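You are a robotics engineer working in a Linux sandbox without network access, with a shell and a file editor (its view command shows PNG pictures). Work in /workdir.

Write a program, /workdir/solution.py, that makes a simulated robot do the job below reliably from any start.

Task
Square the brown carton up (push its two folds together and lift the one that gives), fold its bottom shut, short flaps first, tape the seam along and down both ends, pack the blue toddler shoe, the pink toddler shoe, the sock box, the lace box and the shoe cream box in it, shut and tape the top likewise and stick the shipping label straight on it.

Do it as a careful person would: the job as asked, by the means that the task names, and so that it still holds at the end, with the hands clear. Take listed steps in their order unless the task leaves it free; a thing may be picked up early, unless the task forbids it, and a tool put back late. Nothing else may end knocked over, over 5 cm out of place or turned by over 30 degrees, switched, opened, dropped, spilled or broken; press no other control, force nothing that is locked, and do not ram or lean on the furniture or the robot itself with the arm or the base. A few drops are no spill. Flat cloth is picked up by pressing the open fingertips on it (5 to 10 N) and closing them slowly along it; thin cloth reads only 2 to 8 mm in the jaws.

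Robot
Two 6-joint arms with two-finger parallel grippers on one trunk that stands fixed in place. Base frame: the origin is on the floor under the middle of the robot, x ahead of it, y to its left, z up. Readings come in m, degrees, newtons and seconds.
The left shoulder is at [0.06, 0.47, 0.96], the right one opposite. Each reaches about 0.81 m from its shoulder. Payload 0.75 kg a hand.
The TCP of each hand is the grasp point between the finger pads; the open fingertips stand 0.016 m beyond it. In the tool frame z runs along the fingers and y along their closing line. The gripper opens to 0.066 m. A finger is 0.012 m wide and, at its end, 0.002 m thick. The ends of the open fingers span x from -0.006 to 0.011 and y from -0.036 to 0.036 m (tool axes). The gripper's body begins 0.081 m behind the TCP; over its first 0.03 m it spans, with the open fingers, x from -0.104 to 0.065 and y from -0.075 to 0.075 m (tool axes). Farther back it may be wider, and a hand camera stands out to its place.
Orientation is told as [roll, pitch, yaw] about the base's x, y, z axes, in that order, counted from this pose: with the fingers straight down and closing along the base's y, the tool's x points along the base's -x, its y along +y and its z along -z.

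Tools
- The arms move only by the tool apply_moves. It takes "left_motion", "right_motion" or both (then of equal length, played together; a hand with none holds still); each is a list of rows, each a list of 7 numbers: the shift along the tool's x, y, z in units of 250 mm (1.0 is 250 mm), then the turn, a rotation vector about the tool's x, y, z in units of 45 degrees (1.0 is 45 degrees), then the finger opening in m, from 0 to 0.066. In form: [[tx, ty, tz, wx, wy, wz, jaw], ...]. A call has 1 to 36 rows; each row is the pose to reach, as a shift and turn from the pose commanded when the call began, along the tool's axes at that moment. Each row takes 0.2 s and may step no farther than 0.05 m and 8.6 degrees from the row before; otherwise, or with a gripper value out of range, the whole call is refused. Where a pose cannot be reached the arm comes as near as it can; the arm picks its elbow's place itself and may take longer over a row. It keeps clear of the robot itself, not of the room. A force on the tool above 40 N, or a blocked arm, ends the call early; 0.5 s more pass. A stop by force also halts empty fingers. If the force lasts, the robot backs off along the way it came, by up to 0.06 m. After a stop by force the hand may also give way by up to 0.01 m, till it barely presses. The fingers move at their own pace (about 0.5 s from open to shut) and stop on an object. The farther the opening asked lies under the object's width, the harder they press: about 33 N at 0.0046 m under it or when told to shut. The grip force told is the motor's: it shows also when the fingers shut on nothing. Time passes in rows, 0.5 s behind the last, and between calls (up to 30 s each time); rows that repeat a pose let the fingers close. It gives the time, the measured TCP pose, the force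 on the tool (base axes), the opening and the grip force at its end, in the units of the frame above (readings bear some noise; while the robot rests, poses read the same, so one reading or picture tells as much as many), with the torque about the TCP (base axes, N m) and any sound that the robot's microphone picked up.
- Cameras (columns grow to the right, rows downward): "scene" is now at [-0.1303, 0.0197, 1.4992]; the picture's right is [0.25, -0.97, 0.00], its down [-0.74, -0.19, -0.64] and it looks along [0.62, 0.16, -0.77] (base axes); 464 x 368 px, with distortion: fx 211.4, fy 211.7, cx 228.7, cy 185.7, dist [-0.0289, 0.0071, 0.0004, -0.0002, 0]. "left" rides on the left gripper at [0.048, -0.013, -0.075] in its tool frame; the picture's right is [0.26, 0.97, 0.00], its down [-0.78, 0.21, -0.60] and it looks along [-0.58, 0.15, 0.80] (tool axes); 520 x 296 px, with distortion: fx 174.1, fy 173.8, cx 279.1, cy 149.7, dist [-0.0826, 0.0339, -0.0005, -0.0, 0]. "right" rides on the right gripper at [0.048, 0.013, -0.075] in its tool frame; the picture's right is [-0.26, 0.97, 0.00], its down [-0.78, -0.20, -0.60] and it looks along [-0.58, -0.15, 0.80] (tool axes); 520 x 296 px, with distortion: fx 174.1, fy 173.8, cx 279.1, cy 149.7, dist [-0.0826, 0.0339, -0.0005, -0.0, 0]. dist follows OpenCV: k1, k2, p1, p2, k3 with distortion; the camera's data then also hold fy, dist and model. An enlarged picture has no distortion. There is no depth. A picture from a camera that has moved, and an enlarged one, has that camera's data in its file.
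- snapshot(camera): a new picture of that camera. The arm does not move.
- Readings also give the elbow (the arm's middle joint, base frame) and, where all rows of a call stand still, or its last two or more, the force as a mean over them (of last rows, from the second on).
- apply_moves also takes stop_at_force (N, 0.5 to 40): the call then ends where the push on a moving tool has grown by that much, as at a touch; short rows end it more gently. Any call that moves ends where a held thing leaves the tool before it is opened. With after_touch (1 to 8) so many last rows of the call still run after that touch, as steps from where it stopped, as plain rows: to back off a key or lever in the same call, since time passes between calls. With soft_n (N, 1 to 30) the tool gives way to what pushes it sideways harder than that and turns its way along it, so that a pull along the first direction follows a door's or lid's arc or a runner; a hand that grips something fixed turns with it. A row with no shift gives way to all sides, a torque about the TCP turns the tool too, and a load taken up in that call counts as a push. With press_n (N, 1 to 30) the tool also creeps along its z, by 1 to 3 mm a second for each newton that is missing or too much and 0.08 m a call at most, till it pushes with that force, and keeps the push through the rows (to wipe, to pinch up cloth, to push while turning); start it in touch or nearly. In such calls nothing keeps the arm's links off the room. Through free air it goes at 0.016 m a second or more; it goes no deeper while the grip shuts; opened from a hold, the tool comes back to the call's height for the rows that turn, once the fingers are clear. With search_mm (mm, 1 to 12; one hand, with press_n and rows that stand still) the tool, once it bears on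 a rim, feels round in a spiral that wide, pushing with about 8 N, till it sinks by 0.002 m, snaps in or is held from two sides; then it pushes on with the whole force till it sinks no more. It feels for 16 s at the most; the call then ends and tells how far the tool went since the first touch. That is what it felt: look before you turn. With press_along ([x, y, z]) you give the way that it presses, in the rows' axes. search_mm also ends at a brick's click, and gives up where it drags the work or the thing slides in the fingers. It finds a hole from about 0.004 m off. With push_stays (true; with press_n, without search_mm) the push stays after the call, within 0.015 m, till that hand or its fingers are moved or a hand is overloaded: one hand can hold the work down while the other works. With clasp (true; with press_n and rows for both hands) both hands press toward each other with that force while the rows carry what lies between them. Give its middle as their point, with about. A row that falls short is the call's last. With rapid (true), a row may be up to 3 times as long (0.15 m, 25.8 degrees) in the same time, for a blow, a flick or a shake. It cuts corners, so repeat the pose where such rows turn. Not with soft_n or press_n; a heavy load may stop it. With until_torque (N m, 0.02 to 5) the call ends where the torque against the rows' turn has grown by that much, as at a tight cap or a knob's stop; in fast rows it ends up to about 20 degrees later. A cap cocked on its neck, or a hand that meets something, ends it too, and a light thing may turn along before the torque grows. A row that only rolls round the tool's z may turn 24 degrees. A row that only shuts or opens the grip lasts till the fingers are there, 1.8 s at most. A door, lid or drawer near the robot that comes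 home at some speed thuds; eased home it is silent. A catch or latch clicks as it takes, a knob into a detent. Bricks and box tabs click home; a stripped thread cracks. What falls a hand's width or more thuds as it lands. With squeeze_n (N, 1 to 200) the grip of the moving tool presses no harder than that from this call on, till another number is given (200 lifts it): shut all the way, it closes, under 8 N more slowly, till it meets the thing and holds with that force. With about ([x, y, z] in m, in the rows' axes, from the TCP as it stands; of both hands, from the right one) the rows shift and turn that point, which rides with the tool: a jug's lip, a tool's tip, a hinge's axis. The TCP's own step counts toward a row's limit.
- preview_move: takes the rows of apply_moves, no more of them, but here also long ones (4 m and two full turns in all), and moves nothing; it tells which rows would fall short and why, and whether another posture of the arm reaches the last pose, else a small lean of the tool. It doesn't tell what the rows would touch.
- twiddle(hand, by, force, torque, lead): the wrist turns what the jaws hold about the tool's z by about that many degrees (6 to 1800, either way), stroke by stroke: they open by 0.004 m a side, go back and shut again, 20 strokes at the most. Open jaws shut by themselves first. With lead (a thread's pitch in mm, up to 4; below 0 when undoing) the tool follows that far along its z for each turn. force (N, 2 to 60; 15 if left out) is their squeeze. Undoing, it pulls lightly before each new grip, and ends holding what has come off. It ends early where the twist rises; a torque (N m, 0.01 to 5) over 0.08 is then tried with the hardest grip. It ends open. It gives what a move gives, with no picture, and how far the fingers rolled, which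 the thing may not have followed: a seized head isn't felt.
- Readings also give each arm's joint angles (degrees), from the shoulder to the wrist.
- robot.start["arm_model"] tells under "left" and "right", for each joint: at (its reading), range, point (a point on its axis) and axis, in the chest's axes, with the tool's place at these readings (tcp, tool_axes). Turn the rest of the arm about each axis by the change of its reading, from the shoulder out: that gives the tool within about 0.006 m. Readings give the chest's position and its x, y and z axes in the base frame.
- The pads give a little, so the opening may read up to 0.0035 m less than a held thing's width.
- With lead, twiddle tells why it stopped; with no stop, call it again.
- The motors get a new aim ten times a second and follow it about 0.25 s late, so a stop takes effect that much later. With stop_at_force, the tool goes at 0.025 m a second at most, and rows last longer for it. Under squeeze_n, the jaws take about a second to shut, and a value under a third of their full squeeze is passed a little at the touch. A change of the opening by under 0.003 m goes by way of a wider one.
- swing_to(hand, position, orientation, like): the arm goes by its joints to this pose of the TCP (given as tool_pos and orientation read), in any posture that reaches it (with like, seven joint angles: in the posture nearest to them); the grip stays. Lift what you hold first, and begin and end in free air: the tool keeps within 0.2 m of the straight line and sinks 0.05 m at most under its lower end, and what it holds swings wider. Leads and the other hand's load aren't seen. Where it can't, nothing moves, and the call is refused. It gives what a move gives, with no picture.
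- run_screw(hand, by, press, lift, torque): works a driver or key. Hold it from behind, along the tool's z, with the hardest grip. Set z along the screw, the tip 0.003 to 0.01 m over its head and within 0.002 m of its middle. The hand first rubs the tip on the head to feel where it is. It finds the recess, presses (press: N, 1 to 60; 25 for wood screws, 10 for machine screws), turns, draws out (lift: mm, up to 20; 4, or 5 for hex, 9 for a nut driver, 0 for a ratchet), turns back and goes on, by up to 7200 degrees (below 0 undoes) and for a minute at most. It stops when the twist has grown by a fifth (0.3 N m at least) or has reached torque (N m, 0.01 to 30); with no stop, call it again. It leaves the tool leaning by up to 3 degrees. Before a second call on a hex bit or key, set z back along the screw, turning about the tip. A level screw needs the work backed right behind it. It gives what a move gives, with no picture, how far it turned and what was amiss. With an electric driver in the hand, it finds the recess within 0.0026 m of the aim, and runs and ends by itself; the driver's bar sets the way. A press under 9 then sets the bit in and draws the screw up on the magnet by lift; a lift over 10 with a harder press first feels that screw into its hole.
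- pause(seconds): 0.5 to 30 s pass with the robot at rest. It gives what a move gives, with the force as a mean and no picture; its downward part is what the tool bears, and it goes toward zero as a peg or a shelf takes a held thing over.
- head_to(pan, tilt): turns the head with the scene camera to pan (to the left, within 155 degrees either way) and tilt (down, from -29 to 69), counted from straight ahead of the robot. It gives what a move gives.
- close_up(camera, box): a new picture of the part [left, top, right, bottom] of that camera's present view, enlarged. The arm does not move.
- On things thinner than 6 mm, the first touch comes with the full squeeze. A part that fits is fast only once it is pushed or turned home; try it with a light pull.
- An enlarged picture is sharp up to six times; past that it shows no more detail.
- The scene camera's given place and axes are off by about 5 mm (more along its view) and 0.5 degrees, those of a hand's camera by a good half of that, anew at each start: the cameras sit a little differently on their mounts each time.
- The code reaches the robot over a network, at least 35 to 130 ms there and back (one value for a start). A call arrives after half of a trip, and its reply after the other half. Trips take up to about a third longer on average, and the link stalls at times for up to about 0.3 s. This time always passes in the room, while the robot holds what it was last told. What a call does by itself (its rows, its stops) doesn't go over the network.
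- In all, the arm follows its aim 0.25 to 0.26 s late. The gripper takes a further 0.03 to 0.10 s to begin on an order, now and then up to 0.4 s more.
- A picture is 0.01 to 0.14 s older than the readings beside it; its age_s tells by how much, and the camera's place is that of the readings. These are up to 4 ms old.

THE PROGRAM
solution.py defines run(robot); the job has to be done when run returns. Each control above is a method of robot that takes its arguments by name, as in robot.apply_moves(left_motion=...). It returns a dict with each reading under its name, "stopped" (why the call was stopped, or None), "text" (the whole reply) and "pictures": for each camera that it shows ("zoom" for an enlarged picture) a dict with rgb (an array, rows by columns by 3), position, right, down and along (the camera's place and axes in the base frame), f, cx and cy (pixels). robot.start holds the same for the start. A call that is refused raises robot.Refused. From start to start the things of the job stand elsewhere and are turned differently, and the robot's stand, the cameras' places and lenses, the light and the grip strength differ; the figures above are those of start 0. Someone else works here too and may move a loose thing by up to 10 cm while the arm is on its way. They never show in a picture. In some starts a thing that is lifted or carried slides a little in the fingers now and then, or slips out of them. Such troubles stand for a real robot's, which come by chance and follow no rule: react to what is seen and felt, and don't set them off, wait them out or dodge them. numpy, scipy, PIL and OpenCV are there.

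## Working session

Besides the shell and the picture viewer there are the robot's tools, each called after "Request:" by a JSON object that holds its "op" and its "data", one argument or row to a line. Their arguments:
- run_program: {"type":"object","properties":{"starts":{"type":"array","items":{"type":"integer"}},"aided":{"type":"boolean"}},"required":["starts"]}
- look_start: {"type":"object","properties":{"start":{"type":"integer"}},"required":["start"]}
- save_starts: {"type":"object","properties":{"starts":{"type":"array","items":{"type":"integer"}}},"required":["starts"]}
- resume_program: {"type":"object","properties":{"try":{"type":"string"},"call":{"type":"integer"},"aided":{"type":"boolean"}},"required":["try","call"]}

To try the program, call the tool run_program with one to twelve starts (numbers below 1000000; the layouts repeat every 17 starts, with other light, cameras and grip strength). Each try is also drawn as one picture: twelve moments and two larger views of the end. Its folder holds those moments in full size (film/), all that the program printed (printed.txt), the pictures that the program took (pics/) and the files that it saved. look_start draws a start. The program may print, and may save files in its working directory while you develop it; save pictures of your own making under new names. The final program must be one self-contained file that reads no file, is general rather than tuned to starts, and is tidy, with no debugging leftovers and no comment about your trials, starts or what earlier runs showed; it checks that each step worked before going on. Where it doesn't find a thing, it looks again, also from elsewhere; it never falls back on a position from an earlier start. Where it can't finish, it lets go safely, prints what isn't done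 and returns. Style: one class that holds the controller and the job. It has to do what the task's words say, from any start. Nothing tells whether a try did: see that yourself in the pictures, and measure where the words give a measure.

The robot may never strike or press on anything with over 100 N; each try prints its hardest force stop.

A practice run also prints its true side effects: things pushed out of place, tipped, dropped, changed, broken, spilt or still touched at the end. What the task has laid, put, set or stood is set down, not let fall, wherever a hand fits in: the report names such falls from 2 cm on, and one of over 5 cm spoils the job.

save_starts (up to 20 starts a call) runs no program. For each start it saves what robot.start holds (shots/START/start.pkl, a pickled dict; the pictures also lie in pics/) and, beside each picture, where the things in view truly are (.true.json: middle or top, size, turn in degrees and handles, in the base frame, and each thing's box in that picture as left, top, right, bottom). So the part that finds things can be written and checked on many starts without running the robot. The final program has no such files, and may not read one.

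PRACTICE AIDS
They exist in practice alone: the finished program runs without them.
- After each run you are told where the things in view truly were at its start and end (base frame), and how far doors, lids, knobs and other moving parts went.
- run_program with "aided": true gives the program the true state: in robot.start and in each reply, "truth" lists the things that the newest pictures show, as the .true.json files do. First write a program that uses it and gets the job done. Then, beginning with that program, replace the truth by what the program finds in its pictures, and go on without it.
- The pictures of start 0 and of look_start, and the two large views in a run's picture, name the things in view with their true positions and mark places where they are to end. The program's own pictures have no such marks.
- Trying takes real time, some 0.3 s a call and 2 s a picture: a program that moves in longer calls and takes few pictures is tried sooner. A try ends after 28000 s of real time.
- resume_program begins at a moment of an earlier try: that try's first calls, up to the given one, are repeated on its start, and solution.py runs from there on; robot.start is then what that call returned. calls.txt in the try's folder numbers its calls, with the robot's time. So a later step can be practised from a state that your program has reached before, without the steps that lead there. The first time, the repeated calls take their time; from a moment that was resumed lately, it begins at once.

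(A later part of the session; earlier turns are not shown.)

```bash
cd /workdir && sed -n 420,860p base.py
```

```text
    return np.degrees(np.arctan2(place.axes[1, 0], place.axes[0, 0]))


def close(a, b, distance, degrees):
    """Whether two places lie within a distance, with their lengths in line within some degrees."""
    return np.linalg.norm(a.p - b.p) < distance and abs((heading(a) - heading(b) + 90) % 180 - 90) < degrees


def partway(a, b, t):
    return Place(*between(Pose(*a), Pose(*b), t)[:2])


def together(steps):
    """Each hand's way, from a list of the poses of both."""
    return {h: [step[h] for step in steps] for h in steps[0]}


def demand(condition, complaint):
    if not condition:
        raise RuntimeError(complaint)


class Packer:
    def __init__(self, robot):
        self.robot = robot
        self.reading = robot.start
        self.offset = {h: np.zeros(6) for h in HANDS}
        self.mount = np.zeros(6)
        self.scene = as_view(robot.start["pictures"]["scene"])
        self.sent = {h: self.as_read(h) for h in HANDS}
        self.aim = {h: Pose(*self.measured(h), 0.066) for h in HANDS}
        self.sense = {h: np.zeros(6) for h in HANDS}
        self.drift = {h: np.zeros(6) for h in HANDS}
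        self.bench = self.box = self.held = self.gun_home = None
        self.heard = ""
        self.floor = {h: 0.002 for h in HANDS}
        self.places = {}

    # ---- arms ----

    def call(self, name, **arguments):
        reply = getattr(self.robot, name)(**arguments)
        if "left_tool_pos" in reply:
            self.reading = reply
        self.heard += str(reply.get("heard", ""))
        return reply

    def as_read(self, hand):
        axes = Rot.from_euler("xyz", self.reading[hand + "_orientation"], degrees=True).as_matrix()
        return np.array(self.reading[hand + "_tool_pos"]), axes @ DOWN

    def joints(self, hand):
        return np.delete(self.reading[hand + "_joint angles"], 2) + self.offset[hand]

    def measured(self, hand):
        return forward(hand, self.joints(hand))[:2]

    def force(self, hand):
        return np.array(self.reading[hand + "_wrist_force"])

    def width(self, hand):
        return self.reading[hand + "_gripper_width"]

    def order(self, hand, q, sense, pose):
        """The tool pose to ask for so that the joints truly come to rest at q."""
        return forward(hand, q - self.offset[hand] - self.drift[hand] + lag(hand, q, sense, pose))[:2]

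    def settle(self, *hands):
        """Let hands that touch nothing come to rest, and learn how far off their aim they do."""
        self.call("pause", seconds=0.6)
        for h in hands:
            miss = self.joints(h) - self.posture(h)
            if np.abs(miss).max() < 5:
                self.drift[h] = self.drift[h] + 0.7 * miss

    def posture(self, hand):
        """The joint angles that the hand is aimed at."""
        q = nearest(hand, *self.aim[hand][:2], self.joints(hand))
        return self.joints(hand) if q is None else q

    def swing(self, bend=0, **poses):
        """Take hands by their joints to poses in free air."""
        poses = {h: eased(h, pose) for h, pose in poses.items()}
        ends = {h: reaching(h, pose, bend) for h, pose in poses.items()}
        demand(all(q is not None for q in ends.values()), "a place is out of the arm's reach")
        for _ in range(3):
            reason = self.play({h: [(between(self.aim[h], pose, i / 8), q)
                                    for i, q in enumerate(arched(h, self.posture(h), ends[h]))] for h, pose in poses.items()})
            if not reason or self.reading["stopped"]:
                break
        demand(not reason, reason)
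        self.settle(*poses)

    def move(self, left=None, right=None, step=0.025, spin=6.0, hold=0, **options):
        """Take one or both hands along straight lines through their poses."""
        corners = {h: w if isinstance(w, list) else [w] for h, w in zip(HANDS, (left, right)) if w is not None}
        ways = {h: [(self.aim[h], self.posture(h))] for h in corners}
        for i in range(max(map(len, corners.values()))):
            legs = {h: (ways[h][-1][0], w[min(i, len(w) - 1)]) for h, w in corners.items()}
            count = max(max(np.linalg.norm(b.p - a.p) / step, angle_between(a.axes, b.axes) / spin,
                            np.linalg.norm(b.push - a.push) / 3) for a, b in legs.values())
            for h, (a, b) in legs.items():
                for t in np.linspace(0, 1, int(count) + 2)[1:]:
                    pose = eased(h, between(a, b, t))
                    q = nearest(h, pose.p, pose.axes, ways[h][-1][1])
                    demand(q is not None and margin(q) > 3, f"the {h} arm cannot follow its way {pose.p} {q}")
                    ways[h].append((pose, q))
        reason = self.play({h: way + way[-1:] * hold for h, way in ways.items()}, **options)
        demand(not reason or "stop_at_force" in options, reason)

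    def play(self, ways, **options):
        """Run through lists of (pose, joint angles) together, in rows that are short enough."""
        orders, sense = {h: [] for h in ways}, dict(self.sense)
        for i in range(1, len(next(iter(ways.values())))):
            count = max(rows_needed(h, way[i - 1][1], way[i][1]) for h, way in ways.items())
            for h, way in ways.items():
                (a, qa), (b, qb) = way[i - 1:i + 1]
                for t in np.arange(1, count + 1) / count:
                    pose, sense[h] = between(a, b, t), np.clip(sense[h] + (qb - qa) / count / 0.15, -1, 1)
                    orders[h].append((pose, self.order(h, qa + t * (qb - qa), sense[h], pose), sense[h]))
        return self.send(orders, **options)

    def send(self, orders, **options):
        """Give the arms their orders, passing over slight shortfalls; tell why the motion was cut short, if it was."""
        def row(hand, pose, order):
            p, axes = self.sent[hand]
            turned = Rot.from_matrix(axes.T @ order[1]).as_rotvec(degrees=True)
            return np.r_[axes.T @ (order[0] - p) / 0.25, turned / 45, pose.jaw].tolist()

        while any(orders.values()):
            reply = self.call("apply_moves", **{h + "_motion": [row(h, *o[:2]) for o in orders[h][:36]] for h in orders}, **options)
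            if reply["stopped"]:
                for h in HANDS:
                    self.aim[h], self.sent[h] = Pose(*self.measured(h), self.aim[h].jaw), self.as_read(h)
                return reply["stopped"]
            short = {key.split()[0]: text for key, text in reply.items() if "out of reach" in key}
            done = min((int(re.search(r"\d+", text)[0]) for text in short.values()), default=36)
            for h in orders:
                (self.aim[h], self.sent[h], self.sense[h]), orders[h] = orders[h][:done][-1], orders[h][done:]
            for h in short:
                self.sent[h] = self.order(h, self.joints(h), self.sense[h], self.aim[h])
                self.aim[h] = Pose(*self.measured(h), *self.aim[h][2:])
            for h, text in short.items():
                step = row(h, *orders[h][0][:2]) if orders[h] else np.zeros(6)
                if not re.search(r"short by 0\.00", text) or np.linalg.norm(step[:3]) > 0.19 or np.linalg.norm(step[3:6]) > 0.185:
                    return f"the {h} hand falls short in {text}"
        return None

    def grip(self, hand, jaw, **options):
        self.move(**{hand: self.aim[hand]._replace(jaw=jaw)}, **options)

    def shifted(self, hand, shift, **changes):
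        return self.aim[hand]._replace(p=self.aim[hand].p + shift, **changes)

    def park(self, *hands):
        """Raise the hands out of the camera's view of the bench."""
        self.swing(**{h: Pose(vec(0.32, 0.4 * SIDE[h], 1.24), aimed(-15 * SIDE[h], 50)) for h in hands})

    # ---- camera ----

    def look(self, point, width, camera="scene"):
        """A close-up of a field that wide around a point, by the scene camera or that on a hand."""
        def placed(picture):
            view = as_view(picture)
            if camera == "scene":
                return remounted(view, self.mount)
            (read, read_axes), (p, axes) = self.as_read(camera), self.measured(camera)
            return view._replace(p=p + axes @ read_axes.T @ (view.p - read), axes=axes @ read_axes.T @ view.axes)

        whole = self.scene if camera == "scene" else placed(self.call("snapshot", camera=camera)["pictures"][camera])
        size = vec(*whole.rgb.shape[1::-1])
        half = size / 2 * min(1, width * whole.f / ((point - whole.p) @ whole.axes[:, 2]) / (1.26 * size[1]))
        middle = np.clip(project(whole, point), half, size - half)
        box = np.r_[middle - half, middle + half].round().astype(int).tolist()
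        view = placed(self.call("close_up", camera=camera, box=box)["pictures"]["zoom"])
        if self.bench is None:
            return view
        if camera == "scene":
            return sorted_out(view, self.bench, uncovered(view, {h: self.joints(h) for h in HANDS}))
        paleness = view.rgb.min(axis=2)
        return sorted_out(view, np.median(view.rgb[paleness >= np.percentile(paleness, 65)], axis=0) + 1, True)

    def fingertip(self, hand):
        """A close-up of the shut fingers and the pixel of their tip."""
        p, axes = self.measured(hand)
        view = self.look(p, 0.22)
        root, end = project(view, p + vec(0 * X, FINGERTIP * Z) @ axes.T)
        grey = cv2.medianBlur(view.rgb.max(axis=2), 3)
        near = cv2.circle(np.zeros_like(grey), end.astype(int), 90, 1, -1) > 0
        finger = blobs(opened(near & (grey <= np.percentile(grey[near], [2, 75]).mean()), 5))[0]
        reach = finger @ unit(end - root)
        last = reach > reach.max() - 12
        return view, finger[last].mean(axis=0) + (reach.max() - reach[last].mean()) * unit(end - root)

    def show_fingertips(self, hand, room):
        """Show the shut fingers to the camera over plain parts of the bench, in many postures."""
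        grey = cv2.GaussianBlur(np.log(room.rgb.max(axis=2) + 5.0), None, 0.8)
        plain = (np.hypot(*np.gradient(grey)) < 0.07) & (grey > np.percentile(grey, 90) - 0.45)
        clearance = cv2.distanceTransform(plain.astype(np.uint8), cv2.DIST_L2, 3)
        chance, g, sightings = np.random.default_rng(0), SIDE[hand], []
        low, high = vec(0.25, -0.2, 0.88, -30, 20, -50), vec(0.55, 0.42, 1.12, 150, 105, 50)
        for draw in low + (high - low) * chance.beta(0.5, 0.5, (20000, 6)):
            p, axes = draw[:3] * (1, g, 1), aimed(-g * draw[3], draw[4]) @ turn(Z, draw[5])
            u, v = project(room, p + axes @ FINGERTIP).astype(int)
            ground = at_height(room, vec(u, v), TABLE)
            if ground[0] > 0.66 or abs(ground[1]) > 0.6 or clearance[v, u] < 8 or unit(p - room.p) @ axes[:, 2] > 0.7:
                continue
            q = reaching(hand, Pose(p, axes))
            if q is None or lowest(hand, q) < 0.86 or abs(q[4]) < 15 or g * (p - 0.2 * axes[:, 2])[1] > 0.48:
                continue
            try:
                self.swing(**{hand: Pose(p, axes, 0)})
                sightings.append((hand, self.joints(hand), *self.fingertip(hand)))
            except IndexError:
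                continue
            if len(sightings) == 24:
                break
        self.park(hand)
        return sightings

    def calibrate(self):
        """Find how the camera is mounted and how far each joint's reading is off."""
        self.park(*HANDS)
        self.call("head_to", pan=3, tilt=50)
        self.scene = as_view(self.call("snapshot", camera="scene")["pictures"]["scene"])
        room = self.look(vec(0.4, 0, TABLE), 9)
        sightings = [s for hand in HANDS for s in self.show_fingertips(hand, room)]

        def unpack(x):
            return x[:6], {"left": np.r_[x[6:11], 0], "right": np.r_[x[11:16], 0]}, FINGERTIP + x[16:] / 1000

        def misses(x):
            mount, offset, fingertip = unpack(x)
            errors = [x / np.r_[5, 5, 8, [0.5] * 3, [1.5, 1, 1, 3, 3] * 2, [2] * 3]]
            for hand, q, view, pixel in sightings:
                p, axes, _ = forward(hand, q + offset[hand])
                seen = project(remounted(view, mount), p + axes @ fingertip)
                errors.append((seen - pixel) * 1000 * np.linalg.norm(p - view.p) / view.f)
            return np.concatenate(errors)

        rough = least_squares(misses, np.zeros(19), loss="soft_l1")
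        self.mount, self.offset, _ = unpack(least_squares(misses, rough.x, loss="cauchy", f_scale=2).x)
        self.scene, self.bench = remounted(self.scene, self.mount), bench_colour(room)
        self.aim = {h: Pose(*self.measured(h), self.aim[h].jaw) for h in HANDS}

    # ---- finding ----

    def outlooks(self, name):
        """Ways to look for a thing: where it was last, at its part of the bench, and from the hands above that."""
        (near, right), (far, left) = THINGS[name].area
        idle = [h for h in HANDS if not self.aim[h].push.any()]
        if name in self.places:
            yield self.places[name].p, THINGS[name].field + 0.2, "scene"
            self.park(*idle)
        for width in (0.8, 0.5):
            for y in np.linspace(right + width / 3, left - width / 3, int(2 * (left - right) / width) + 1):
                yield vec((near + far) / 2, y, TABLE), width, "scene"
        for y in np.clip(np.linspace(right, left, 5)[[2, 1, 3]], -0.5, 0.45):
            hand = HANDS[int(y < 0)]
            if hand in idle:
                self.swing(**{hand: Pose(vec(0.3, y, 1.06), aimed(0, 110), 0.066)})
                yield vec(0.3, y, TABLE), 9, hand
                self.park(hand)

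    def find(self, name):
        thing = THINGS[name]
        for point, width, camera in self.outlooks(name):
            place = search(self.look(point, width, camera), thing, thing.area)
            if place:
                middle = within(place, *thing.parts[-1].corners.mean(axis=0)) if thing.field > 0.5 else place.p
                view = self.look(middle, thing.field, camera)
                place = search(view, thing, middle[:2] + thing.field * vec([-0.3], [0.3]))
                if place and convincing(view, thing.parts, place):
                    if camera in HANDS:
                        self.park(camera)
                    self.places[name] = place
                    return place
        raise RuntimeError(f"the {name} is nowhere to be seen")

    def find_tube(self):
        """The left fold of the lying carton, and by how much it is racked."""
        last = self.places["flat carton"]
        view = self.look(within(last, 0, -0.17, 0.06), 0.75)

        def model(x):
            return carton(True, x[3], [0] * 4), lying(nudged(last, x), x[3])

        x = fit(view, model, [vec(0, y, 0, rack) for y in (-50, 0, 50) for rack in (-85, -60, -40, -10)])
        demand(convincing(view, *model(x)), "the carton is not where it was laid")
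        self.places["flat carton"] = nudged(last, x)
        return nudged(last, x), x[3]

    def find_box(self, folded):
        """Look where the standing carton has got to; its upper flaps should be folded by about these angles."""
        last, legs = self.box, self.box.p[2] > 0.9
        view = self.look(last.p - 0.04 * Z, 0.6)

        def model(x):
            return carton(legs, (-2 if legs else 2) + x[3] / 2, 2 * x[4:] + folded), nudged(last, x)

        guesses = [np.r_[shift, np.zeros(5)] for shift in block(*[[-50, 0, 50]] * 3)]
        x = fit(view, model, guesses, np.r_[0, 0, 0, 1 + np.mean(folded), np.ones(4)])
        agreeing, against = likeness(view, *model(x))
        demand(agreeing > 0.4 and against < 0.15, "the carton does not stand as it should")
        self.box = nudged(last, x)
        return self.box

    def approach(self, hand, name, go_to):
        """Bring a hand up to a thing by go_to(place), again if it has been moved meanwhile; tell where it lies."""
        unmoved = False
        for _ in range(4):
            last, thing = self.places[name], THINGS[name]
            go_to(last)
            self.settle(hand)
            view = self.look(last.p, thing.field, hand)
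            place = follow(view, thing.parts, last)
            self.note_glance(name, view, place)
            if convincing(view, thing.parts, place, 0.25) and close(place, last, 0.015, 9):
                return partway(last, place, 0.5)
            if unmoved:
                return last
            self.move(**{hand: self.shifted(hand, 0.1 * Z)})
            self.park(hand)
            unmoved = close(self.find(name), last, 0.01, 6)
        raise RuntimeError(f"the {name} does not stay in place")

    # ---- goods ----

    def clearance(self, points, name):
        """How far points keep off the deck and off all goods on the bench but one."""
        return min([np.maximum(points[:, 0] - DECK[0], points[:, 2] - DECK[1]).min() - 0.012] +
                   [gap(points, place, body) for other, place in self.places.items() if other != name
                    for body in THINGS[other].bodies])

    def holding(self, name, place, hold, up=0, jaw=None):
        """The right hand's pose on a good, for a hold of (heading, pitch, roll) in the good's axes."""
        point = vec(-0.02, 0, 0.018) if name.endswith("shoe") else vec(-0.008 * cs(hold[0])[0], 0, 0.008)
        point[2] += up + 0.025 * abs(cs(hold[2])[1])
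        return tip(within(place, *point), place.axes @ turn(X, hold[2]) @ aimed(*hold[:2]), jaw)

    def awkwardness(self, name, place, hold):
        """How far a hold is from the one that suits packing, with a surcharge for a tight fit; inf out of reach."""
        pose = self.holding(name, place, hold)
        low, high = (reaching("right", self.holding(name, place, hold, up)) for up in (0, 0.14))
        if low is None or high is None or np.abs(low - high).max() > 60 or min(margin(low), margin(high), low[4]) < 9:
            return np.inf
        tight = max(0, 0.008 - self.clearance(pose.p + HAND @ pose.axes.T, name))
        return abs(hold[1] - (92 if name.endswith("shoe") else 70)) + 1.3 * abs(hold[2]) + 2500 * tight

    def best_hold(self, name, place):
        holds = product((0, 180), range(50, 125, 10), range(-30, 31, 10))
        cost, hold = min((self.awkwardness(name, place, h) + name.endswith("shoe") * h[0] / 7, h) for h in holds)
        demand(cost < np.inf, f"the {name} is out of reach")
        return cost, hold

    def pick(self, name):
        def go_to(place):
            hold = self.best_hold(name, place)[1]
            self.swing(right=self.holding(name, place, hold, 0.14, 0.066))
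            self.move(right=self.holding(name, place, hold, 0.085))

        place = self.approach("right", name, go_to)
        hold = self.best_hold(name, self.places[name])[1]
        self.move(right=self.holding(name, place, hold), step=0.012)
        self.grip("right", 0)
        self.move(right=self.holding(name, place, hold, 0.13), step=0.015)
        demand(self.width("right") > 0.015, f"the {name} is not in the fingers")
        return hold

    def work_room(self):
        """The blocks of bench that the carton and the hands need before the goods are packed."""
        flats = [partway(self.places["flat carton"], self.opening_place(), t) for t in (0, 0.5, 1)]
        needs = block([-0.15, 0.15], [-0.44, 0.3], [-1, 1]), block([-0.09, 0.09], [-0.55, 0], [-1, 1])
        return [*product(flats, needs), (self.racking_place(), block([-0.16, 0.16], [-0.29, 0.3], [-1, 1])),
                (PACKING, block([-0.11, 0.11], [-0.15, 0.15], [-1, 1])),
                (PACKING, block([-0.05, 0.05], [-0.25, 0], [-0.06, 1]))]

    def free_place(self, name, hold):
        """A bare place on the bench, out of the way, where a good can be set down and taken again."""
        view, body, rooms = self.look(vec(0.42, -0.3, TABLE), 0.9), GOODS[name].bodies[0], self.work_room()
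        bare = among("bench white")[view.kinds].astype(np.uint8)
        for other in GOODS.keys() & self.places.keys():
            outline = np.vstack([footprint(self.places[other], b, 0.012) + z * Z for b in GOODS[other].bodies for z in b[:2, 2]])
            cv2.fillConvexPoly(bare, cv2.convexHull(project(view, outline).astype(np.int32)), 1)
        bare, choices = np.pad(~opened(bare == 0, 7), (0, 1)), []
        for x, y, yaw in np.random.default_rng(0).uniform((0.26, -0.55, -180), (0.6, 0, 180), (4000, 3)):
            place = Place(vec(x, y, TABLE), turn(Z, yaw))
            rim = footprint(place, body, 0.015)
            u, v = np.clip(project(view, rim), -1, view.kinds.shape[::-1]).astype(int).T
            if bare[v, u].all() and rim[:, 0].max() < 0.64 and intrusion(name, place, rooms) < -0.012:
                room = min(0.05, self.clearance(footprint(place, body) + 0.02 * Z, name))
                again = (hold[0] * name.endswith("box"), 90 if name.endswith("shoe") else 70, 0)
                cost = self.awkwardness(name, place, (*hold[:2], 0)) + self.awkwardness(name, place, again)
                choices.append((cost + 300 * (room < 0.015) - 400 * room - 60 * np.linalg.norm(place.p - PACKING.p), place))
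        cost, place = min(choices, key=lambda choice: choice[0], default=(np.inf, None))
        demand(cost < np.inf, f"there is no room for the {name}")
        return place

    def put_aside(self, name):
        goal = self.free_place(name, self.best_hold(name, self.places[name])[1])
        hold = (*self.pick(name)[:2], 0)
        self.swing(right=self.holding(name, goal, hold, 0.13))
        self.move(right=self.holding(name, goal, hold, 0.002), step=0.012)
        self.grip("right", 0.066)
        self.move(right=self.holding(name, goal, hold, 0.13))
        self.places[name] = goal
        self.park("right")

    def make_room(self):
        self.gun_home = self.find("tape gun")
        for _ in range(9):
            self.find("flat carton")
            crowding = [name for name in GOODS if intrusion(name, self.find(name), self.work_room()) > 0]
            if not crowding:
                return
            self.put_aside(min(crowding, key=lambda name: self.best_hold(name, self.places[name])[0] - 30 * name.endswith("shoe")))
        raise RuntimeError("the goods are still in the way")

    def pack(self, name, roll):
        """Lay a shoe heel first at the near end, or a box at the far end, with the hand rolled toward one side."""
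        for other in list(GOODS)[list(GOODS).index(name):]:
            self.find(other)
        is_shoe = name.endswith("shoe")
        cost, hold = self.best_hold(name, self.places[name])
        if cost > 25 or is_shoe and hold[0]:
            self.put_aside(name)
            self.find(name)
        hold = self.pick(name)
        self.swing(right=tip(vec(0.38, -0.28, 1.0), aimed(30, 85)))
        box = self.find_box(0)
        axes = box.axes @ turn(Y, -roll) @ aimed(90, np.clip(hold[1], 88, 100) if is_shoe else 67)
        (c, s), side = cs(roll), 0.098 * (box.axes.T @ axes)[0, 2]
        y, z = (-0.058, 0.018 * c + 0.027 * abs(s)) if is_shoe else (0.073, 0.008 * c + 0.024 * abs(s))
        above = tip(within(box, side, y + (0.015 if is_shoe else -0.03), 0.135), axes)
        self.move(right=above)
        self.settle("right")
        self.move(right=tip(within(box, side, y + (0.005 if is_shoe else -0.008), z - 0.06), axes), step=0.014)
        self.move(right=tip(within(box, side, y, z - 0.105), axes), step=0.005, stop_at_force=16)
        self.note("in")
        self.grip("right", min(0.066, self.width("right") + 0.012))
        self.move(right=above, step=0.015)
```

```bash
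cd /workdir && sed -n 860,1300p base.py
```

```text
        self.move(right=above, step=0.015)
        self.park("right")
        del self.places[name]

    # ---- carton ----
    # A standing carton's place is the middle of its shut top; y runs along the seam, away from the right arm.

    def racking_place(self):
        """Where the left fold is to lie while the carton is squared, clear of the tape gun."""
        return Place(vec(0.39, np.clip(self.gun_home.p[1] - 0.26, 0.1, 0.22), TABLE), np.eye(3))

    def opening_place(self):
        """The nearest place of the flat carton at which the soft arms can push its folds together hard enough."""
        def give(hand, pose):
            q = reaching(hand, pose)
            return np.inf if q is None else np.linalg.norm(forward(hand, q + lag(hand, q, 0, pose))[0] - pose.p)

        fold = self.places["flat carton"]
        best = Place(vec(0.335, within(fold, 0, -0.1, 0)[1] + 0.1, TABLE), np.eye(3))
        places = (partway(fold, best, t) for t in np.linspace(0, 1, 21))
        return next((p for p in places if max(give(*hold) for hold in self.on_folds(p, 0, 30).items()) < 0.054), best)

    def on_folds(self, fold, angle, force=0, out=0, up=0):
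        """The fingertips on both folds, with the short walls raised by an angle; past square the left fold is lifted."""
        (c, s), tilt, pitch = cs(angle), turn(X, max(0, angle - 93) / 2), min(80, 128 - angle)
        left = tilt @ (0, 0.264 + out, self.floor["left"] + 0.01 * cs(pitch)[0])
        right = tilt @ (0, -0.169 * c - out, self.floor["right"] + 0.0015 + 0.162 * s)
        edge = vec(np.clip(0.3 - within(fold, 0, -0.427, 0)[0], 0, 0.028), -0.258, up)
        return {"left": tip(within(fold, *edge + left), fold.axes @ tilt @ aimed(-90, pitch), 0.044,
                            force * fold.axes @ (0, -0.85, -0.17)),
                "right": tip(within(fold, *edge + right), fold.axes @ aimed(90, 60), 0.044,
                             force * fold.axes @ unit(left - right + 0.03 * max(0, 1 - angle / 30) * Z))}

    def square_up(self):
        """Push the folds together, lift the right one and go well past square, since the board springs back."""
        def go(*way, **options):
            self.move(**together([self.on_folds(*w) for w in way]), **options)
            self.note("folds")

        self.park(*HANDS)
        (fold, rack), goal = self.find_tube(), self.racking_place()
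        start = 90 + rack
        if start < 10:
            fold, start = self.find("flat carton"), 0
        self.swing(**self.on_folds(fold, start, 0, 0.014, 0.12))
        self.move(**self.on_folds(fold, start, 0, 0.014, 0.03))
        self.settle(*HANDS)
        if not start:
            self.move(**self.on_folds(fold, 0, 0, 0.014, -0.006), step=0.005, hold=2)
            self.floor = {h: within(Place(*self.measured(h)), 0, 0, 0.016)[2] - TABLE for h in HANDS}
            print(np.round(list(self.floor.values()), 4))
        go((fold, start, 0, 0.014, 0.008), (fold, start, 0, 0.008), (fold, start), step=0.006)
        go((fold, start, 5), step=0.006)
        if not start:
            lay, fold = fold, self.opening_place()
            go(*[(partway(lay, fold, t), 0, 9) for t in np.linspace(0, 1, 5)], step=0.01)
            self.places["flat carton"] = fold
        opening = ((0, 0, 14), (0, 5, 24), (0, 13, 30), (0, 22, 26), (0.1, 32, 16), (0.2, 42, 9))
        go((fold, start, 7), *[(partway(fold, goal, t), a, force) for t, a, force in opening if a >= start], step=0.006)
        angle = max(start, 42)
        go(*[(partway(fold, goal, t), angle, 7) for t in (0.4, 0.7, 1)], step=0.012)
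        self.places["flat carton"] = goal
        go(*[(goal, a, 6) for a in np.linspace(angle, 93, 4)], step=0.012)
        go(*[(goal, a, 6) for a in (102, 111, 120)], step=0.012)
        go((goal, 130, 6), (goal, 137, 7), step=0.012)
        self.call("pause", seconds=15)
        go((goal, 125, 2), (goal, 110, 1), (goal, 93), step=0.012)
        go((goal, 85, 0, 0.004), (goal, 85, 0, 0.04, 0.03), (goal, 80, 0, 0.07, 0.2), step=0.015)
        demand(self.find_tube()[1] > -13, "the carton is not square")

    def stand_up(self):
        """Pinch the bottom's short flaps and stand the carton on its other end."""
        fold, rack = self.find_tube()
        start, goal = lying(fold, rack), Place(vec(0.345, 0.03, UPENDED.p[2]), turn(Z, -8))

        def pinch(t, jaw, out=0, up=0):
            place, (c, s) = partway(start, goal, t), cs(90 * t)
            place.p[2] = TABLE + 0.0885 * c + 0.198 * s + up
            return {h: tip(within(place, 0.045, 0.127 * g + 0.045 * cs(rack)[1], 0.05 + out),
                           place.axes @ aimed(0, 112), jaw) for h, g in SIDE.items()}

        self.swing(**pinch(0, 0.06, 0.05, 0.13))
        self.move(**together([pinch(0, 0.06, 0.05), pinch(0, 0.06)]), step=0.015)
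        self.move(**pinch(0, 0))
        self.note("pinch")
        demand(min(map(self.width, HANDS)) > 0.001, "a flap is not in the fingers")
        self.move(**together([pinch(t, 0, up=0.02) for t in np.linspace(0, 1, 10)]), step=0.02, spin=5)
        self.move(**pinch(1, 0, up=-0.003), step=0.006)
        self.note("stood")
        self.box = goal
        self.move(**pinch(1, 0.05))
        self.move(**pinch(1, 0.05, 0.06))

    def slide(self, goal):
        """Draw the open carton to another place by its upright short flaps."""
        def pinch(place, up, jaw):
            return {h: tip(within(place, 0, 0.131 * g, 0.048 + up), place.axes @ turn(X, -8 * g) @ DOWN, jaw)
                    for h, g in SIDE.items()}

        for _ in range(3):
            self.park(*HANDS)
            box = self.find_box(0)
            if close(box, goal, 0.015, 4.5):
                return
            self.swing(**pinch(box, 0.07, 0.05))
            for way in ([(box, 0, 0.05)], [(box, 0, 0)], [(partway(box, goal, i / 6), 0.003, 0) for i in range(7)],
                        [(goal, 0, 0.04)], [(goal, 0.07, 0.04)]):
                self.move(**together([pinch(*w) for w in way]), step=0.014)
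            self.box = goal
        raise RuntimeError("the carton does not follow the hands")

    def turn_over(self):
        """Clasp the carton by its ends, roll it upright in the air and set it down for packing."""
        box = self.find_box(90)
        start, goal = Place(box.p - 0.068 * Z, box.axes), Place(PACKING.p - 0.047 * Z, PACKING.axes)
        aloft = Place(vec(0.365, 0.08, 1.0), UPENDED.axes)

        def clasp(place, roll, pitch, force=0, out=0, up=0):
            right = place.axes @ aimed(90, pitch) @ turn(Z, roll)
            left = place.axes @ aimed(-72, pitch) @ turn(Z, 270 - roll)
            return {"right": Pose(within(place, 0, -0.13 - out, up) - right @ FINGERTIP, right, 0.066, force * place.axes[:, 1]),
                    "left": Pose(within(place, 0, 0.131 + out, up) - left @ FINGERTIP, left, 0, -force * place.axes[:, 1])}

        ready = clasp(start, 180, 36, 0, 0.04, 0.11)
        self.swing(left=ready["left"])
        self.swing(right=ready["right"], bend=-1)
        self.move(**clasp(start, 180, 36, 0, 0.02))
        self.move(**together([clasp(start, 180, 36), clasp(start, 180, 36, 11)]), step=0.005)
        self.move(**together([clasp(start, 180, 30, 11, up=0.05)] + [clasp(aloft, r, 0, 11) for r in range(180, -1, -30)]),
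                  step=0.015)
        self.note("rolled")
        self.move(**together([clasp(goal, 0, 30, 11, up=0.05), clasp(goal, 0, 34, 11)]), step=0.012)
        self.note("down")
        self.box = PACKING
        self.move(**together([clasp(goal, 0, 34), clasp(goal, 0, 34, 0, 0.012, 0.03), clasp(goal, 0, 34, 0, 0.05, 0.2)]), step=0.012)
        self.park(*HANDS)
        self.find_box(0)

    # ---- flaps ----

    def on_short_flap(self, box, out, x, angle, reach, force=0, up=0):
        """A point on the flap of the end that faces out, folded by an angle, and the push on it there."""
        c, s = cs(angle)
        normal = c * out + s * Z
        point = 0.127 * out + vec(x, 0, up - 0.0053) + reach * (c * Z - s * out) + 0.003 * normal
        return within(box, *point), -force * box.axes @ normal

    def on_short_flaps(self, box, *fold):
        touches = {h: self.on_short_flap(box, g * Y, 0.009 * (1 - g), *fold) for h, g in SIDE.items()}
        return {h: tip(point, box.axes @ aimed(-90 * SIDE[h], 50) @ turn(Z, -90), 0, push) for h, (point, push) in touches.items()}

    def astride_corner(self, box, roll, *fold):
        """The left hand with one finger on the far short flap and the other outside the left long flap."""
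        point, push = self.on_short_flap(box, Y, -0.055, *fold)
        axes = box.axes @ aimed(-92, 33) @ turn(Z, -roll)
        return Pose(point - axes @ (0.004, 0.036, 0.016), axes, 0.066, push + np.clip(roll / 7 - 7, 0, 5) * box.axes[:, 0])

    def on_long_flap(self, hand, x, z, inward=0, down=0):
        g = SIDE[hand]
        return tip(within(self.box, -g * x, 0.066 + 0.008 * g, z), self.box.axes @ aimed(52 - 78 * g, 40), 0,
                   self.box.axes @ (g * inward, 0, -down))

    def fold_long_flap(self, hand):
        way = ((0.09, 0.07), (0.08, 0.07, 4), (0.04, 0.054, 4, 2), (0.026, 0.03, 2, 6), (0.027, 0, 0, 16))
        self.swing(**{hand: self.on_long_flap(hand, 0.125, 0.13)})
        self.move(**{hand: self.on_long_flap(hand, 0.125, 0.07)})
        self.move(**{hand: [self.on_long_flap(hand, *w) for w in way]}, step=0.008)
        self.note(hand)

    def shut(self):
        """Fold the short flaps, then the long ones, and leave the right hand astride the seam."""
        box = self.box
        arc = ((0, 0.058, 0), (30, 0.058, 2), (60, 0.05, 4), (80, 0.045, 5), (104, 0.04, 6))
        clear = self.on_short_flaps(box, 90, 0.01, 0, 0.12)
        self.swing(**self.on_short_flaps(box, -20, 0.06, 0, 0.06))
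        self.move(**self.on_short_flaps(box, -20, 0.06))
        self.move(**together([self.on_short_flaps(box, *a) for a in arc]), step=0.008)
        self.note("shorts")
        self.move(clear["left"])
        self.swing(left=self.astride_corner(box, 35, 30, 0.03, 0, 0.09))
        self.move(self.astride_corner(box, 35, 30, 0.03))
        self.move([self.astride_corner(box, 35, *a) for a in ((55, 0.03, 2), (80, 0.029, 6), (100, 0.028, 17))], step=0.008)
        self.note("astride")
        self.move([self.astride_corner(box, roll, 100, 0.028, 20) for roll in (50, 65, 80, 95, 108)])
        self.note("rolled")
        self.move(right=clear["right"])
        box = self.find_box((95, 0, 90, 50))
        self.fold_long_flap("right")
        self.move([self.astride_corner(box, roll, 90, *w) for roll, *w in ((85, 0.028, 4), (65, 0.028, 0, 0.006), (65, -0.05, 0, 0.04))],
                  step=0.012)
        self.move(self.shifted("left", 0.09 * Z))
        self.note("out")
        self.find_box((90, 90, 90, 30))
        self.fold_long_flap("left")
        axes = self.aim["right"].axes
        self.move(right=[self.shifted("right", jaw / 2 * axes[:, 1], jaw=jaw, push=-8 * Z) for jaw in np.linspace(0, 0.066, 9)])
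        self.move(right=self.shifted("right", 0, push=-21 * Z))
        self.move([self.on_long_flap("left", x, z) for x, z in ((0.035, 0.02), (0.1, 0.12))])
        self.note("held")

    # ---- tape ----

    def gun_tilted(self, gun, angle, back, up=0, borne=0.7):
        """The left hand's pose with the gun's handle raised by an angle over its nose on the bench."""
        axes, (c, s) = gun.axes @ turn(Y, angle), cs(angle)
        grip = within(gun, *GUN_GRIP) + (0.2 * s + 0.019 * (c - 1) + up) * Z - back * gun.axes[:, 0]
        tool = axes @ self.held.axes.T
        return Pose(grip + axes @ (GUN_ROLLER - GUN_GRIP) - tool @ self.held.p, tool, 0, borne * GUN_WEIGHT)

    def gun_at(self, y, z, lean, push=(0, 0), x=0, yaw=0):
        """The left hand's pose that puts the roller there, with the gun leaning along the seam."""
        axes = self.box.axes @ turn(Z, yaw) @ turn(X, -lean) @ np.column_stack([-Z, -Y, -X]) @ self.held.axes.T
        push = self.box.axes @ (0, *push)
        return eased("left", Pose(within(self.box, x, y, z) - axes @ self.held.p, axes, 0, push + GUN_WEIGHT,
                                  np.cross(axes @ self.held.p, push + 1.5 * Z)), self.held.p)

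    def find_roller(self):
        """Look how the gun sits in the fingers."""
        self.settle("left")
        p, axes = self.measured("left")
        pivot, last = p + axes @ within(self.held, *GUN_GRIP - GUN_ROLLER), axes @ self.held.axes
        view = self.look(pivot - last @ GUN_GRIP, 0.42)

        def model(x):
            turned = last @ Rot.from_rotvec(x[3:] / 2, degrees=True).as_matrix()
            return GUN, Place(pivot + last @ x[:3] / 1000 - turned @ GUN_GRIP, turned)

        x = fit(view, model, [vec(0, 0, 0, 0, a, 0) for a in (-30, 0, 30)], vec(2, 20, 6, 2, 0.3, 2))
        demand(convincing(view, *model(x)), "the tape gun is not in the fingers")
        gun = model(x * (1, 0, 1, 0, 1, 0))[1]
        self.held = Place(axes.T @ (within(gun, *GUN_ROLLER) - p), axes.T @ gun.axes)

    def grip_gun(self, slant):
        def over(gun, up):
            return Pose(within(gun, *GUN_GRIP) + up * Z, gun.axes @ slant, 0.054)

        def go_to(gun):
            self.swing(left=over(gun, 0.22))
            self.move(over(gun, 0.05))

        gun = self.approach("left", "tape gun", go_to)
        self.move(over(gun, 0), step=0.01)
        self.grip("left", 0)
        demand(0.018 < self.width("left") < 0.027, "the tape gun's handle is not in the fingers")
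        return gun

    def slide_gun(self, goal):
        """Draw the gun over the bench to a place, unless it lies there."""
        for _ in range(3):
            self.park("left")
            gun = self.find("tape gun")
            if close(gun, goal, 0.025, 7):
                return
            gun = self.grip_gun(DOWN)
            places = [partway(gun, goal, t) for t in (0.33, 0.67, 1)]
            self.move([Pose(within(place, *GUN_GRIP), place.axes @ DOWN) for place in places], step=0.012, spin=4)
            self.places["tape gun"] = goal
            self.grip("left", 0.054)
            self.move(self.shifted("left", 0.15 * Z))
        raise RuntimeError("the tape gun does not follow the hand")

    def fetch_gun(self):
        """Take the gun backhanded; for that its nose has to point well to the left of the arm."""
        x, y, _ = self.gun_home.p - SHOULDER["left"]
        self.slide_gun(Place(self.gun_home.p, turn(Z, np.degrees(np.arctan2(y, x)) + 22)))
        gun = self.grip_gun(GUN_SLANT)
        self.held = Place(GUN_SLANT.T @ (GUN_ROLLER - GUN_GRIP), GUN_SLANT.T)
        way = ((15, 0.01), (30, 0.02), (45, 0.03), (58, 0.04), (70, 0.047), (70, 0.047, 0.05))
        self.move([self.gun_tilted(gun, *w) for w in way], step=0.015)
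        return gun

    def lay_gun_down(self, gun):
        self.move(self.gun_tilted(gun, 70, 0.047, 0.05, 1))
        way = ((62, 0.03, 0.02), (62, 0.03, 0.004), (50, 0.07, 0.004), (38, 0.1, 0.004), (25, 0.1, 0.004), (12, 0, 0.004), (0, 0, 0, 0))
        self.move([self.gun_tilted(gun, *w) for w in way], step=0.015)
        self.grip("left", 0.054)
        self.move(left=self.shifted("left", 0.25 * Z))

    def roll(self, *way, step=0.007):
        """Take the roller along a way; tell what was heard."""
        before = len(self.heard)
        self.move([self.gun_at(*w) for w in way], step=step, spin=4 if step < 0.01 else 6)
        return self.heard[before:]

    def pried(self):
        return self.width("left") - HANDLE

    def start_strip(self):
        """Press the roller ever harder on the near end till tape is heard to unroll; tell the height and push."""
        push = 5.5
        for z in np.linspace(-0.06, -0.024, 16):
            if "rip" in self.roll((-0.141, z, -28, (push, 0), 0, -8)):
                return z, push
            self.note_push(push, HANDLE)
            push = min(13, push + 1.5)
            if self.pried() > 0.0025:  # a rest lets the handle settle against the finger's root
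                self.roll((-0.141, z, -28, (0, 0), 0, -8))
                push = 7
        raise RuntimeError("the tape does not stick")

    def press_on(self, way, push):
        """Roll by (y, z, lean, yaw), pushing harder while no tape unrolls; tell whether it did to the last."""
        silent = misses = 0
        for last, (y, z, lean, yaw) in zip(way, way[1:]):
            heard = self.roll((y, z, lean, vec(*push) * (1 + 0.22 * misses), 0, yaw))
            self.note_push(round(np.abs(push).max() * (1 + 0.22 * misses)), HANDLE)
            if "snap" in heard:
                return False
            silent = 0 if "rip" in heard else silent + np.hypot(y - last[0], z - last[1])
            if silent > 0.026 and self.pried() < 0.002:
                misses = min(3, misses + 1)
        self.note("end", self.box)
        return silent < 0.03

    def lay_strip(self):
        """Tape up the near end, along the seam and down the far end; tell whether it was heard to stick all the way."""
        self.roll((0.08, 0.07, -15, (0, 0), -0.08), (-0.11, 0.07, -15, (0, 0), -0.08), (-0.165, 0.04, -15),
                  (-0.154, -0.06, -28, (0, 0), 0, -8), step=0.025)
        z, push = self.start_strip()
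        begun = len(self.heard)
        self.press_on(np.linspace((-0.141, z, -28, -8), (-0.141, 0.004, -20, -8), 8), (push + 0.5, 0))
        self.roll((-0.138, 0.04, -12), (-0.104, 0.036, -12), (-0.102, 0.0125, -12, (0, -7)), (-0.082, 0.0125, -15, (0, -9)))
        self.note("on", self.box)
        if self.aim["right"].jaw:
            aside = tip(within(self.box, 0.062, 0, 0.02), self.box.axes @ aimed(140, 40), 0)
            self.move(right=[self.shifted("right", 0.02 * Z, push=0 * Z), aside, aside._replace(p=aside.p - 0.02 * Z, push=-19 * Z)])
        self.roll((-0.065, 0.0125, 3, (0, -12)))
        self.press_on(np.linspace((-0.065, 0.0125, 3, 0), (0.095, 0.0125, 11, 0), 6), (0, -13))
        self.roll((0.125, 0.0125, 22, (0, -7)), (0.14, 0.02, 28), (0.165, 0.025, 25))
        self.find_roller()
        self.roll((0.165, 0.015, 60), (0.162, 0, 88), (0.15, -0.01, 91), step=0.012)
        self.note("over", self.box)
        whole = self.press_on(np.linspace((0.141, -0.006, 91, 0), (0.141, -0.06, 90, 0), 9), (-6.5, 0))
        whole = whole and "snap" not in self.heard[begun:]
        for lean in (55, 46, 38, 30, 22):
            if "snap" in self.roll((0.143, -0.06, lean, (-1.5, 0)), step=0.01):
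                break
        self.note("cut", self.box)
        self.roll((0.16, -0.045, lean), (0.17, 0.02, 20), (0.2, 0.03, 10, (0, 0), -0.08), step=0.025)
        return whole

    def tape(self):
        gun = self.fetch_gun()
        self.roll((0.2, 0.03, 10, (0, 0), -0.08), step=0.025)
        self.find_roller()
        for _ in range(1):
            self.find_box(90)
            whole = self.lay_strip()
            self.find_roller()
            if whole:
                break
        self.move(right=self.shifted("right", 0.1 * Z, push=0 * Z))
        self.lay_gun_down(gun)
        self.swing(left=tip(within(self.box, 0, 0.22, 0.02), self.box.axes @ aimed(-90, 65), 0.066))
        self.look(within(self.box, 0, 0.128, -0.04), 0.2, "left")
        self.park(*HANDS)
        self.note("taped")

    # ---- label ----

    def draw_aside(self):
        """Press on the taped carton and draw it away from the label's feeder."""
        def on_top(place, up, force=0):
            return tip(place.p + up * Z, place.axes @ aimed(90, 55), 0.066, -force * Z)

        for _ in range(3):
            self.park(*HANDS)
            box = self.find_box(90)
            if close(box, LABELLING, 0.025, 15):
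                return
            self.swing(right=on_top(box, 0.08))
            self.move(right=[on_top(box, 0.004), on_top(box, 0.004, 14), on_top(LABELLING, 0.004, 14), on_top(LABELLING, 0.06)],
                      step=0.012)
            self.box = LABELLING
        raise RuntimeError("the carton does not follow the hand")

    def stick_label(self):
        def pinch(place, x, z, pitch, jaw=0):
            return tip(within(place, x, 0, z), place.axes @ aimed(0, pitch) @ turn(Z, -90), jaw)

        def dab(x, y, up=0, force=0):
            return tip(within(spot, x, y, up), box.axes @ aimed(100, 50), 0, -force * Z)

        def go_to(label):
            self.swing(left=pinch(label, -0.08, 0.14, 10, 0.03), bend=-1)
            self.move(pinch(label, -0.08, 0, 30, 0.03))

        self.find("label")
        box = self.find_box(90)
        label = self.approach("left", "label", go_to)
        self.move(pinch(label, -0.044, 0.002, 30, 0.03), step=0.008)
        self.grip("left", 0)
        self.move([pinch(label, -0.06, 0.02, 30), pinch(label, -0.1, 0.05, 25), pinch(label, -0.14, 0.15, 10)], step=0.01)
        spot = Place(within(box, -0.0435, 0, 0), box.axes @ turn(Z, -90))
        self.move([pinch(spot, -0.15, 0.12, 10), pinch(spot, -0.045, 0.09, 10)])
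        self.settle("left")
        self.look(spot.p + 0.07 * Z, 0.3)
        self.move([pinch(spot, -0.045, 0.055, 18), pinch(spot, -0.042, 0.03, 28), pinch(spot, -0.042, 0.015, 35)], step=0.008)
        self.swing(right=dab(0.035, 0, 0.1))
        self.move(right=[dab(0.035, 0, 0.01), dab(0.035, 0, 0.004, 8)], step=0.012)
        self.grip("left", 0.014)
        self.move([pinch(spot, -0.08, 0.018, 35, 0.014), pinch(spot, -0.14, 0.08, 35, 0.014)], step=0.008)
        self.park("left")
        self.move(right=dab(0.035, 0, 0.025))
        for y, x in product((0, -0.026, 0.026), (0.045, 0.015, -0.015, -0.045)):
            self.move(right=[dab(x, y, 0.025), dab(x, y, 0.004), dab(x, y, 0.004, 8)], step=0.012)
            self.move(right=dab(x, y, 0.025))
        self.park("right")
        self.look(spot.p, 0.3)

    # ---- the job ----

    def steps(self):
        """What is to be done, in order: (words, method, arguments)."""
        return [("check the cameras and arms", self.calibrate),
                ("make room", self.make_room),
                ("square the carton up", self.square_up),
                ("stand it on end", self.stand_up),
                ("slide", self.slide, UPENDED),
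                ("shut", self.shut),
                ("tape", self.tape),
                ("turn it upright", self.turn_over),
                *[(f"pack the {name}", self.pack, name, roll) for name, roll in zip(GOODS, (22, -22, -30, 0, 30))],
                ("slide", self.slide, CLOSING),
                ("shut", self.shut),
                ("tape", self.tape),
                ("put the tape gun back", lambda: self.slide_gun(self.gun_home)),
                ("draw the carton aside", self.draw_aside),
                ("stick the label on", self.stick_label)]
```

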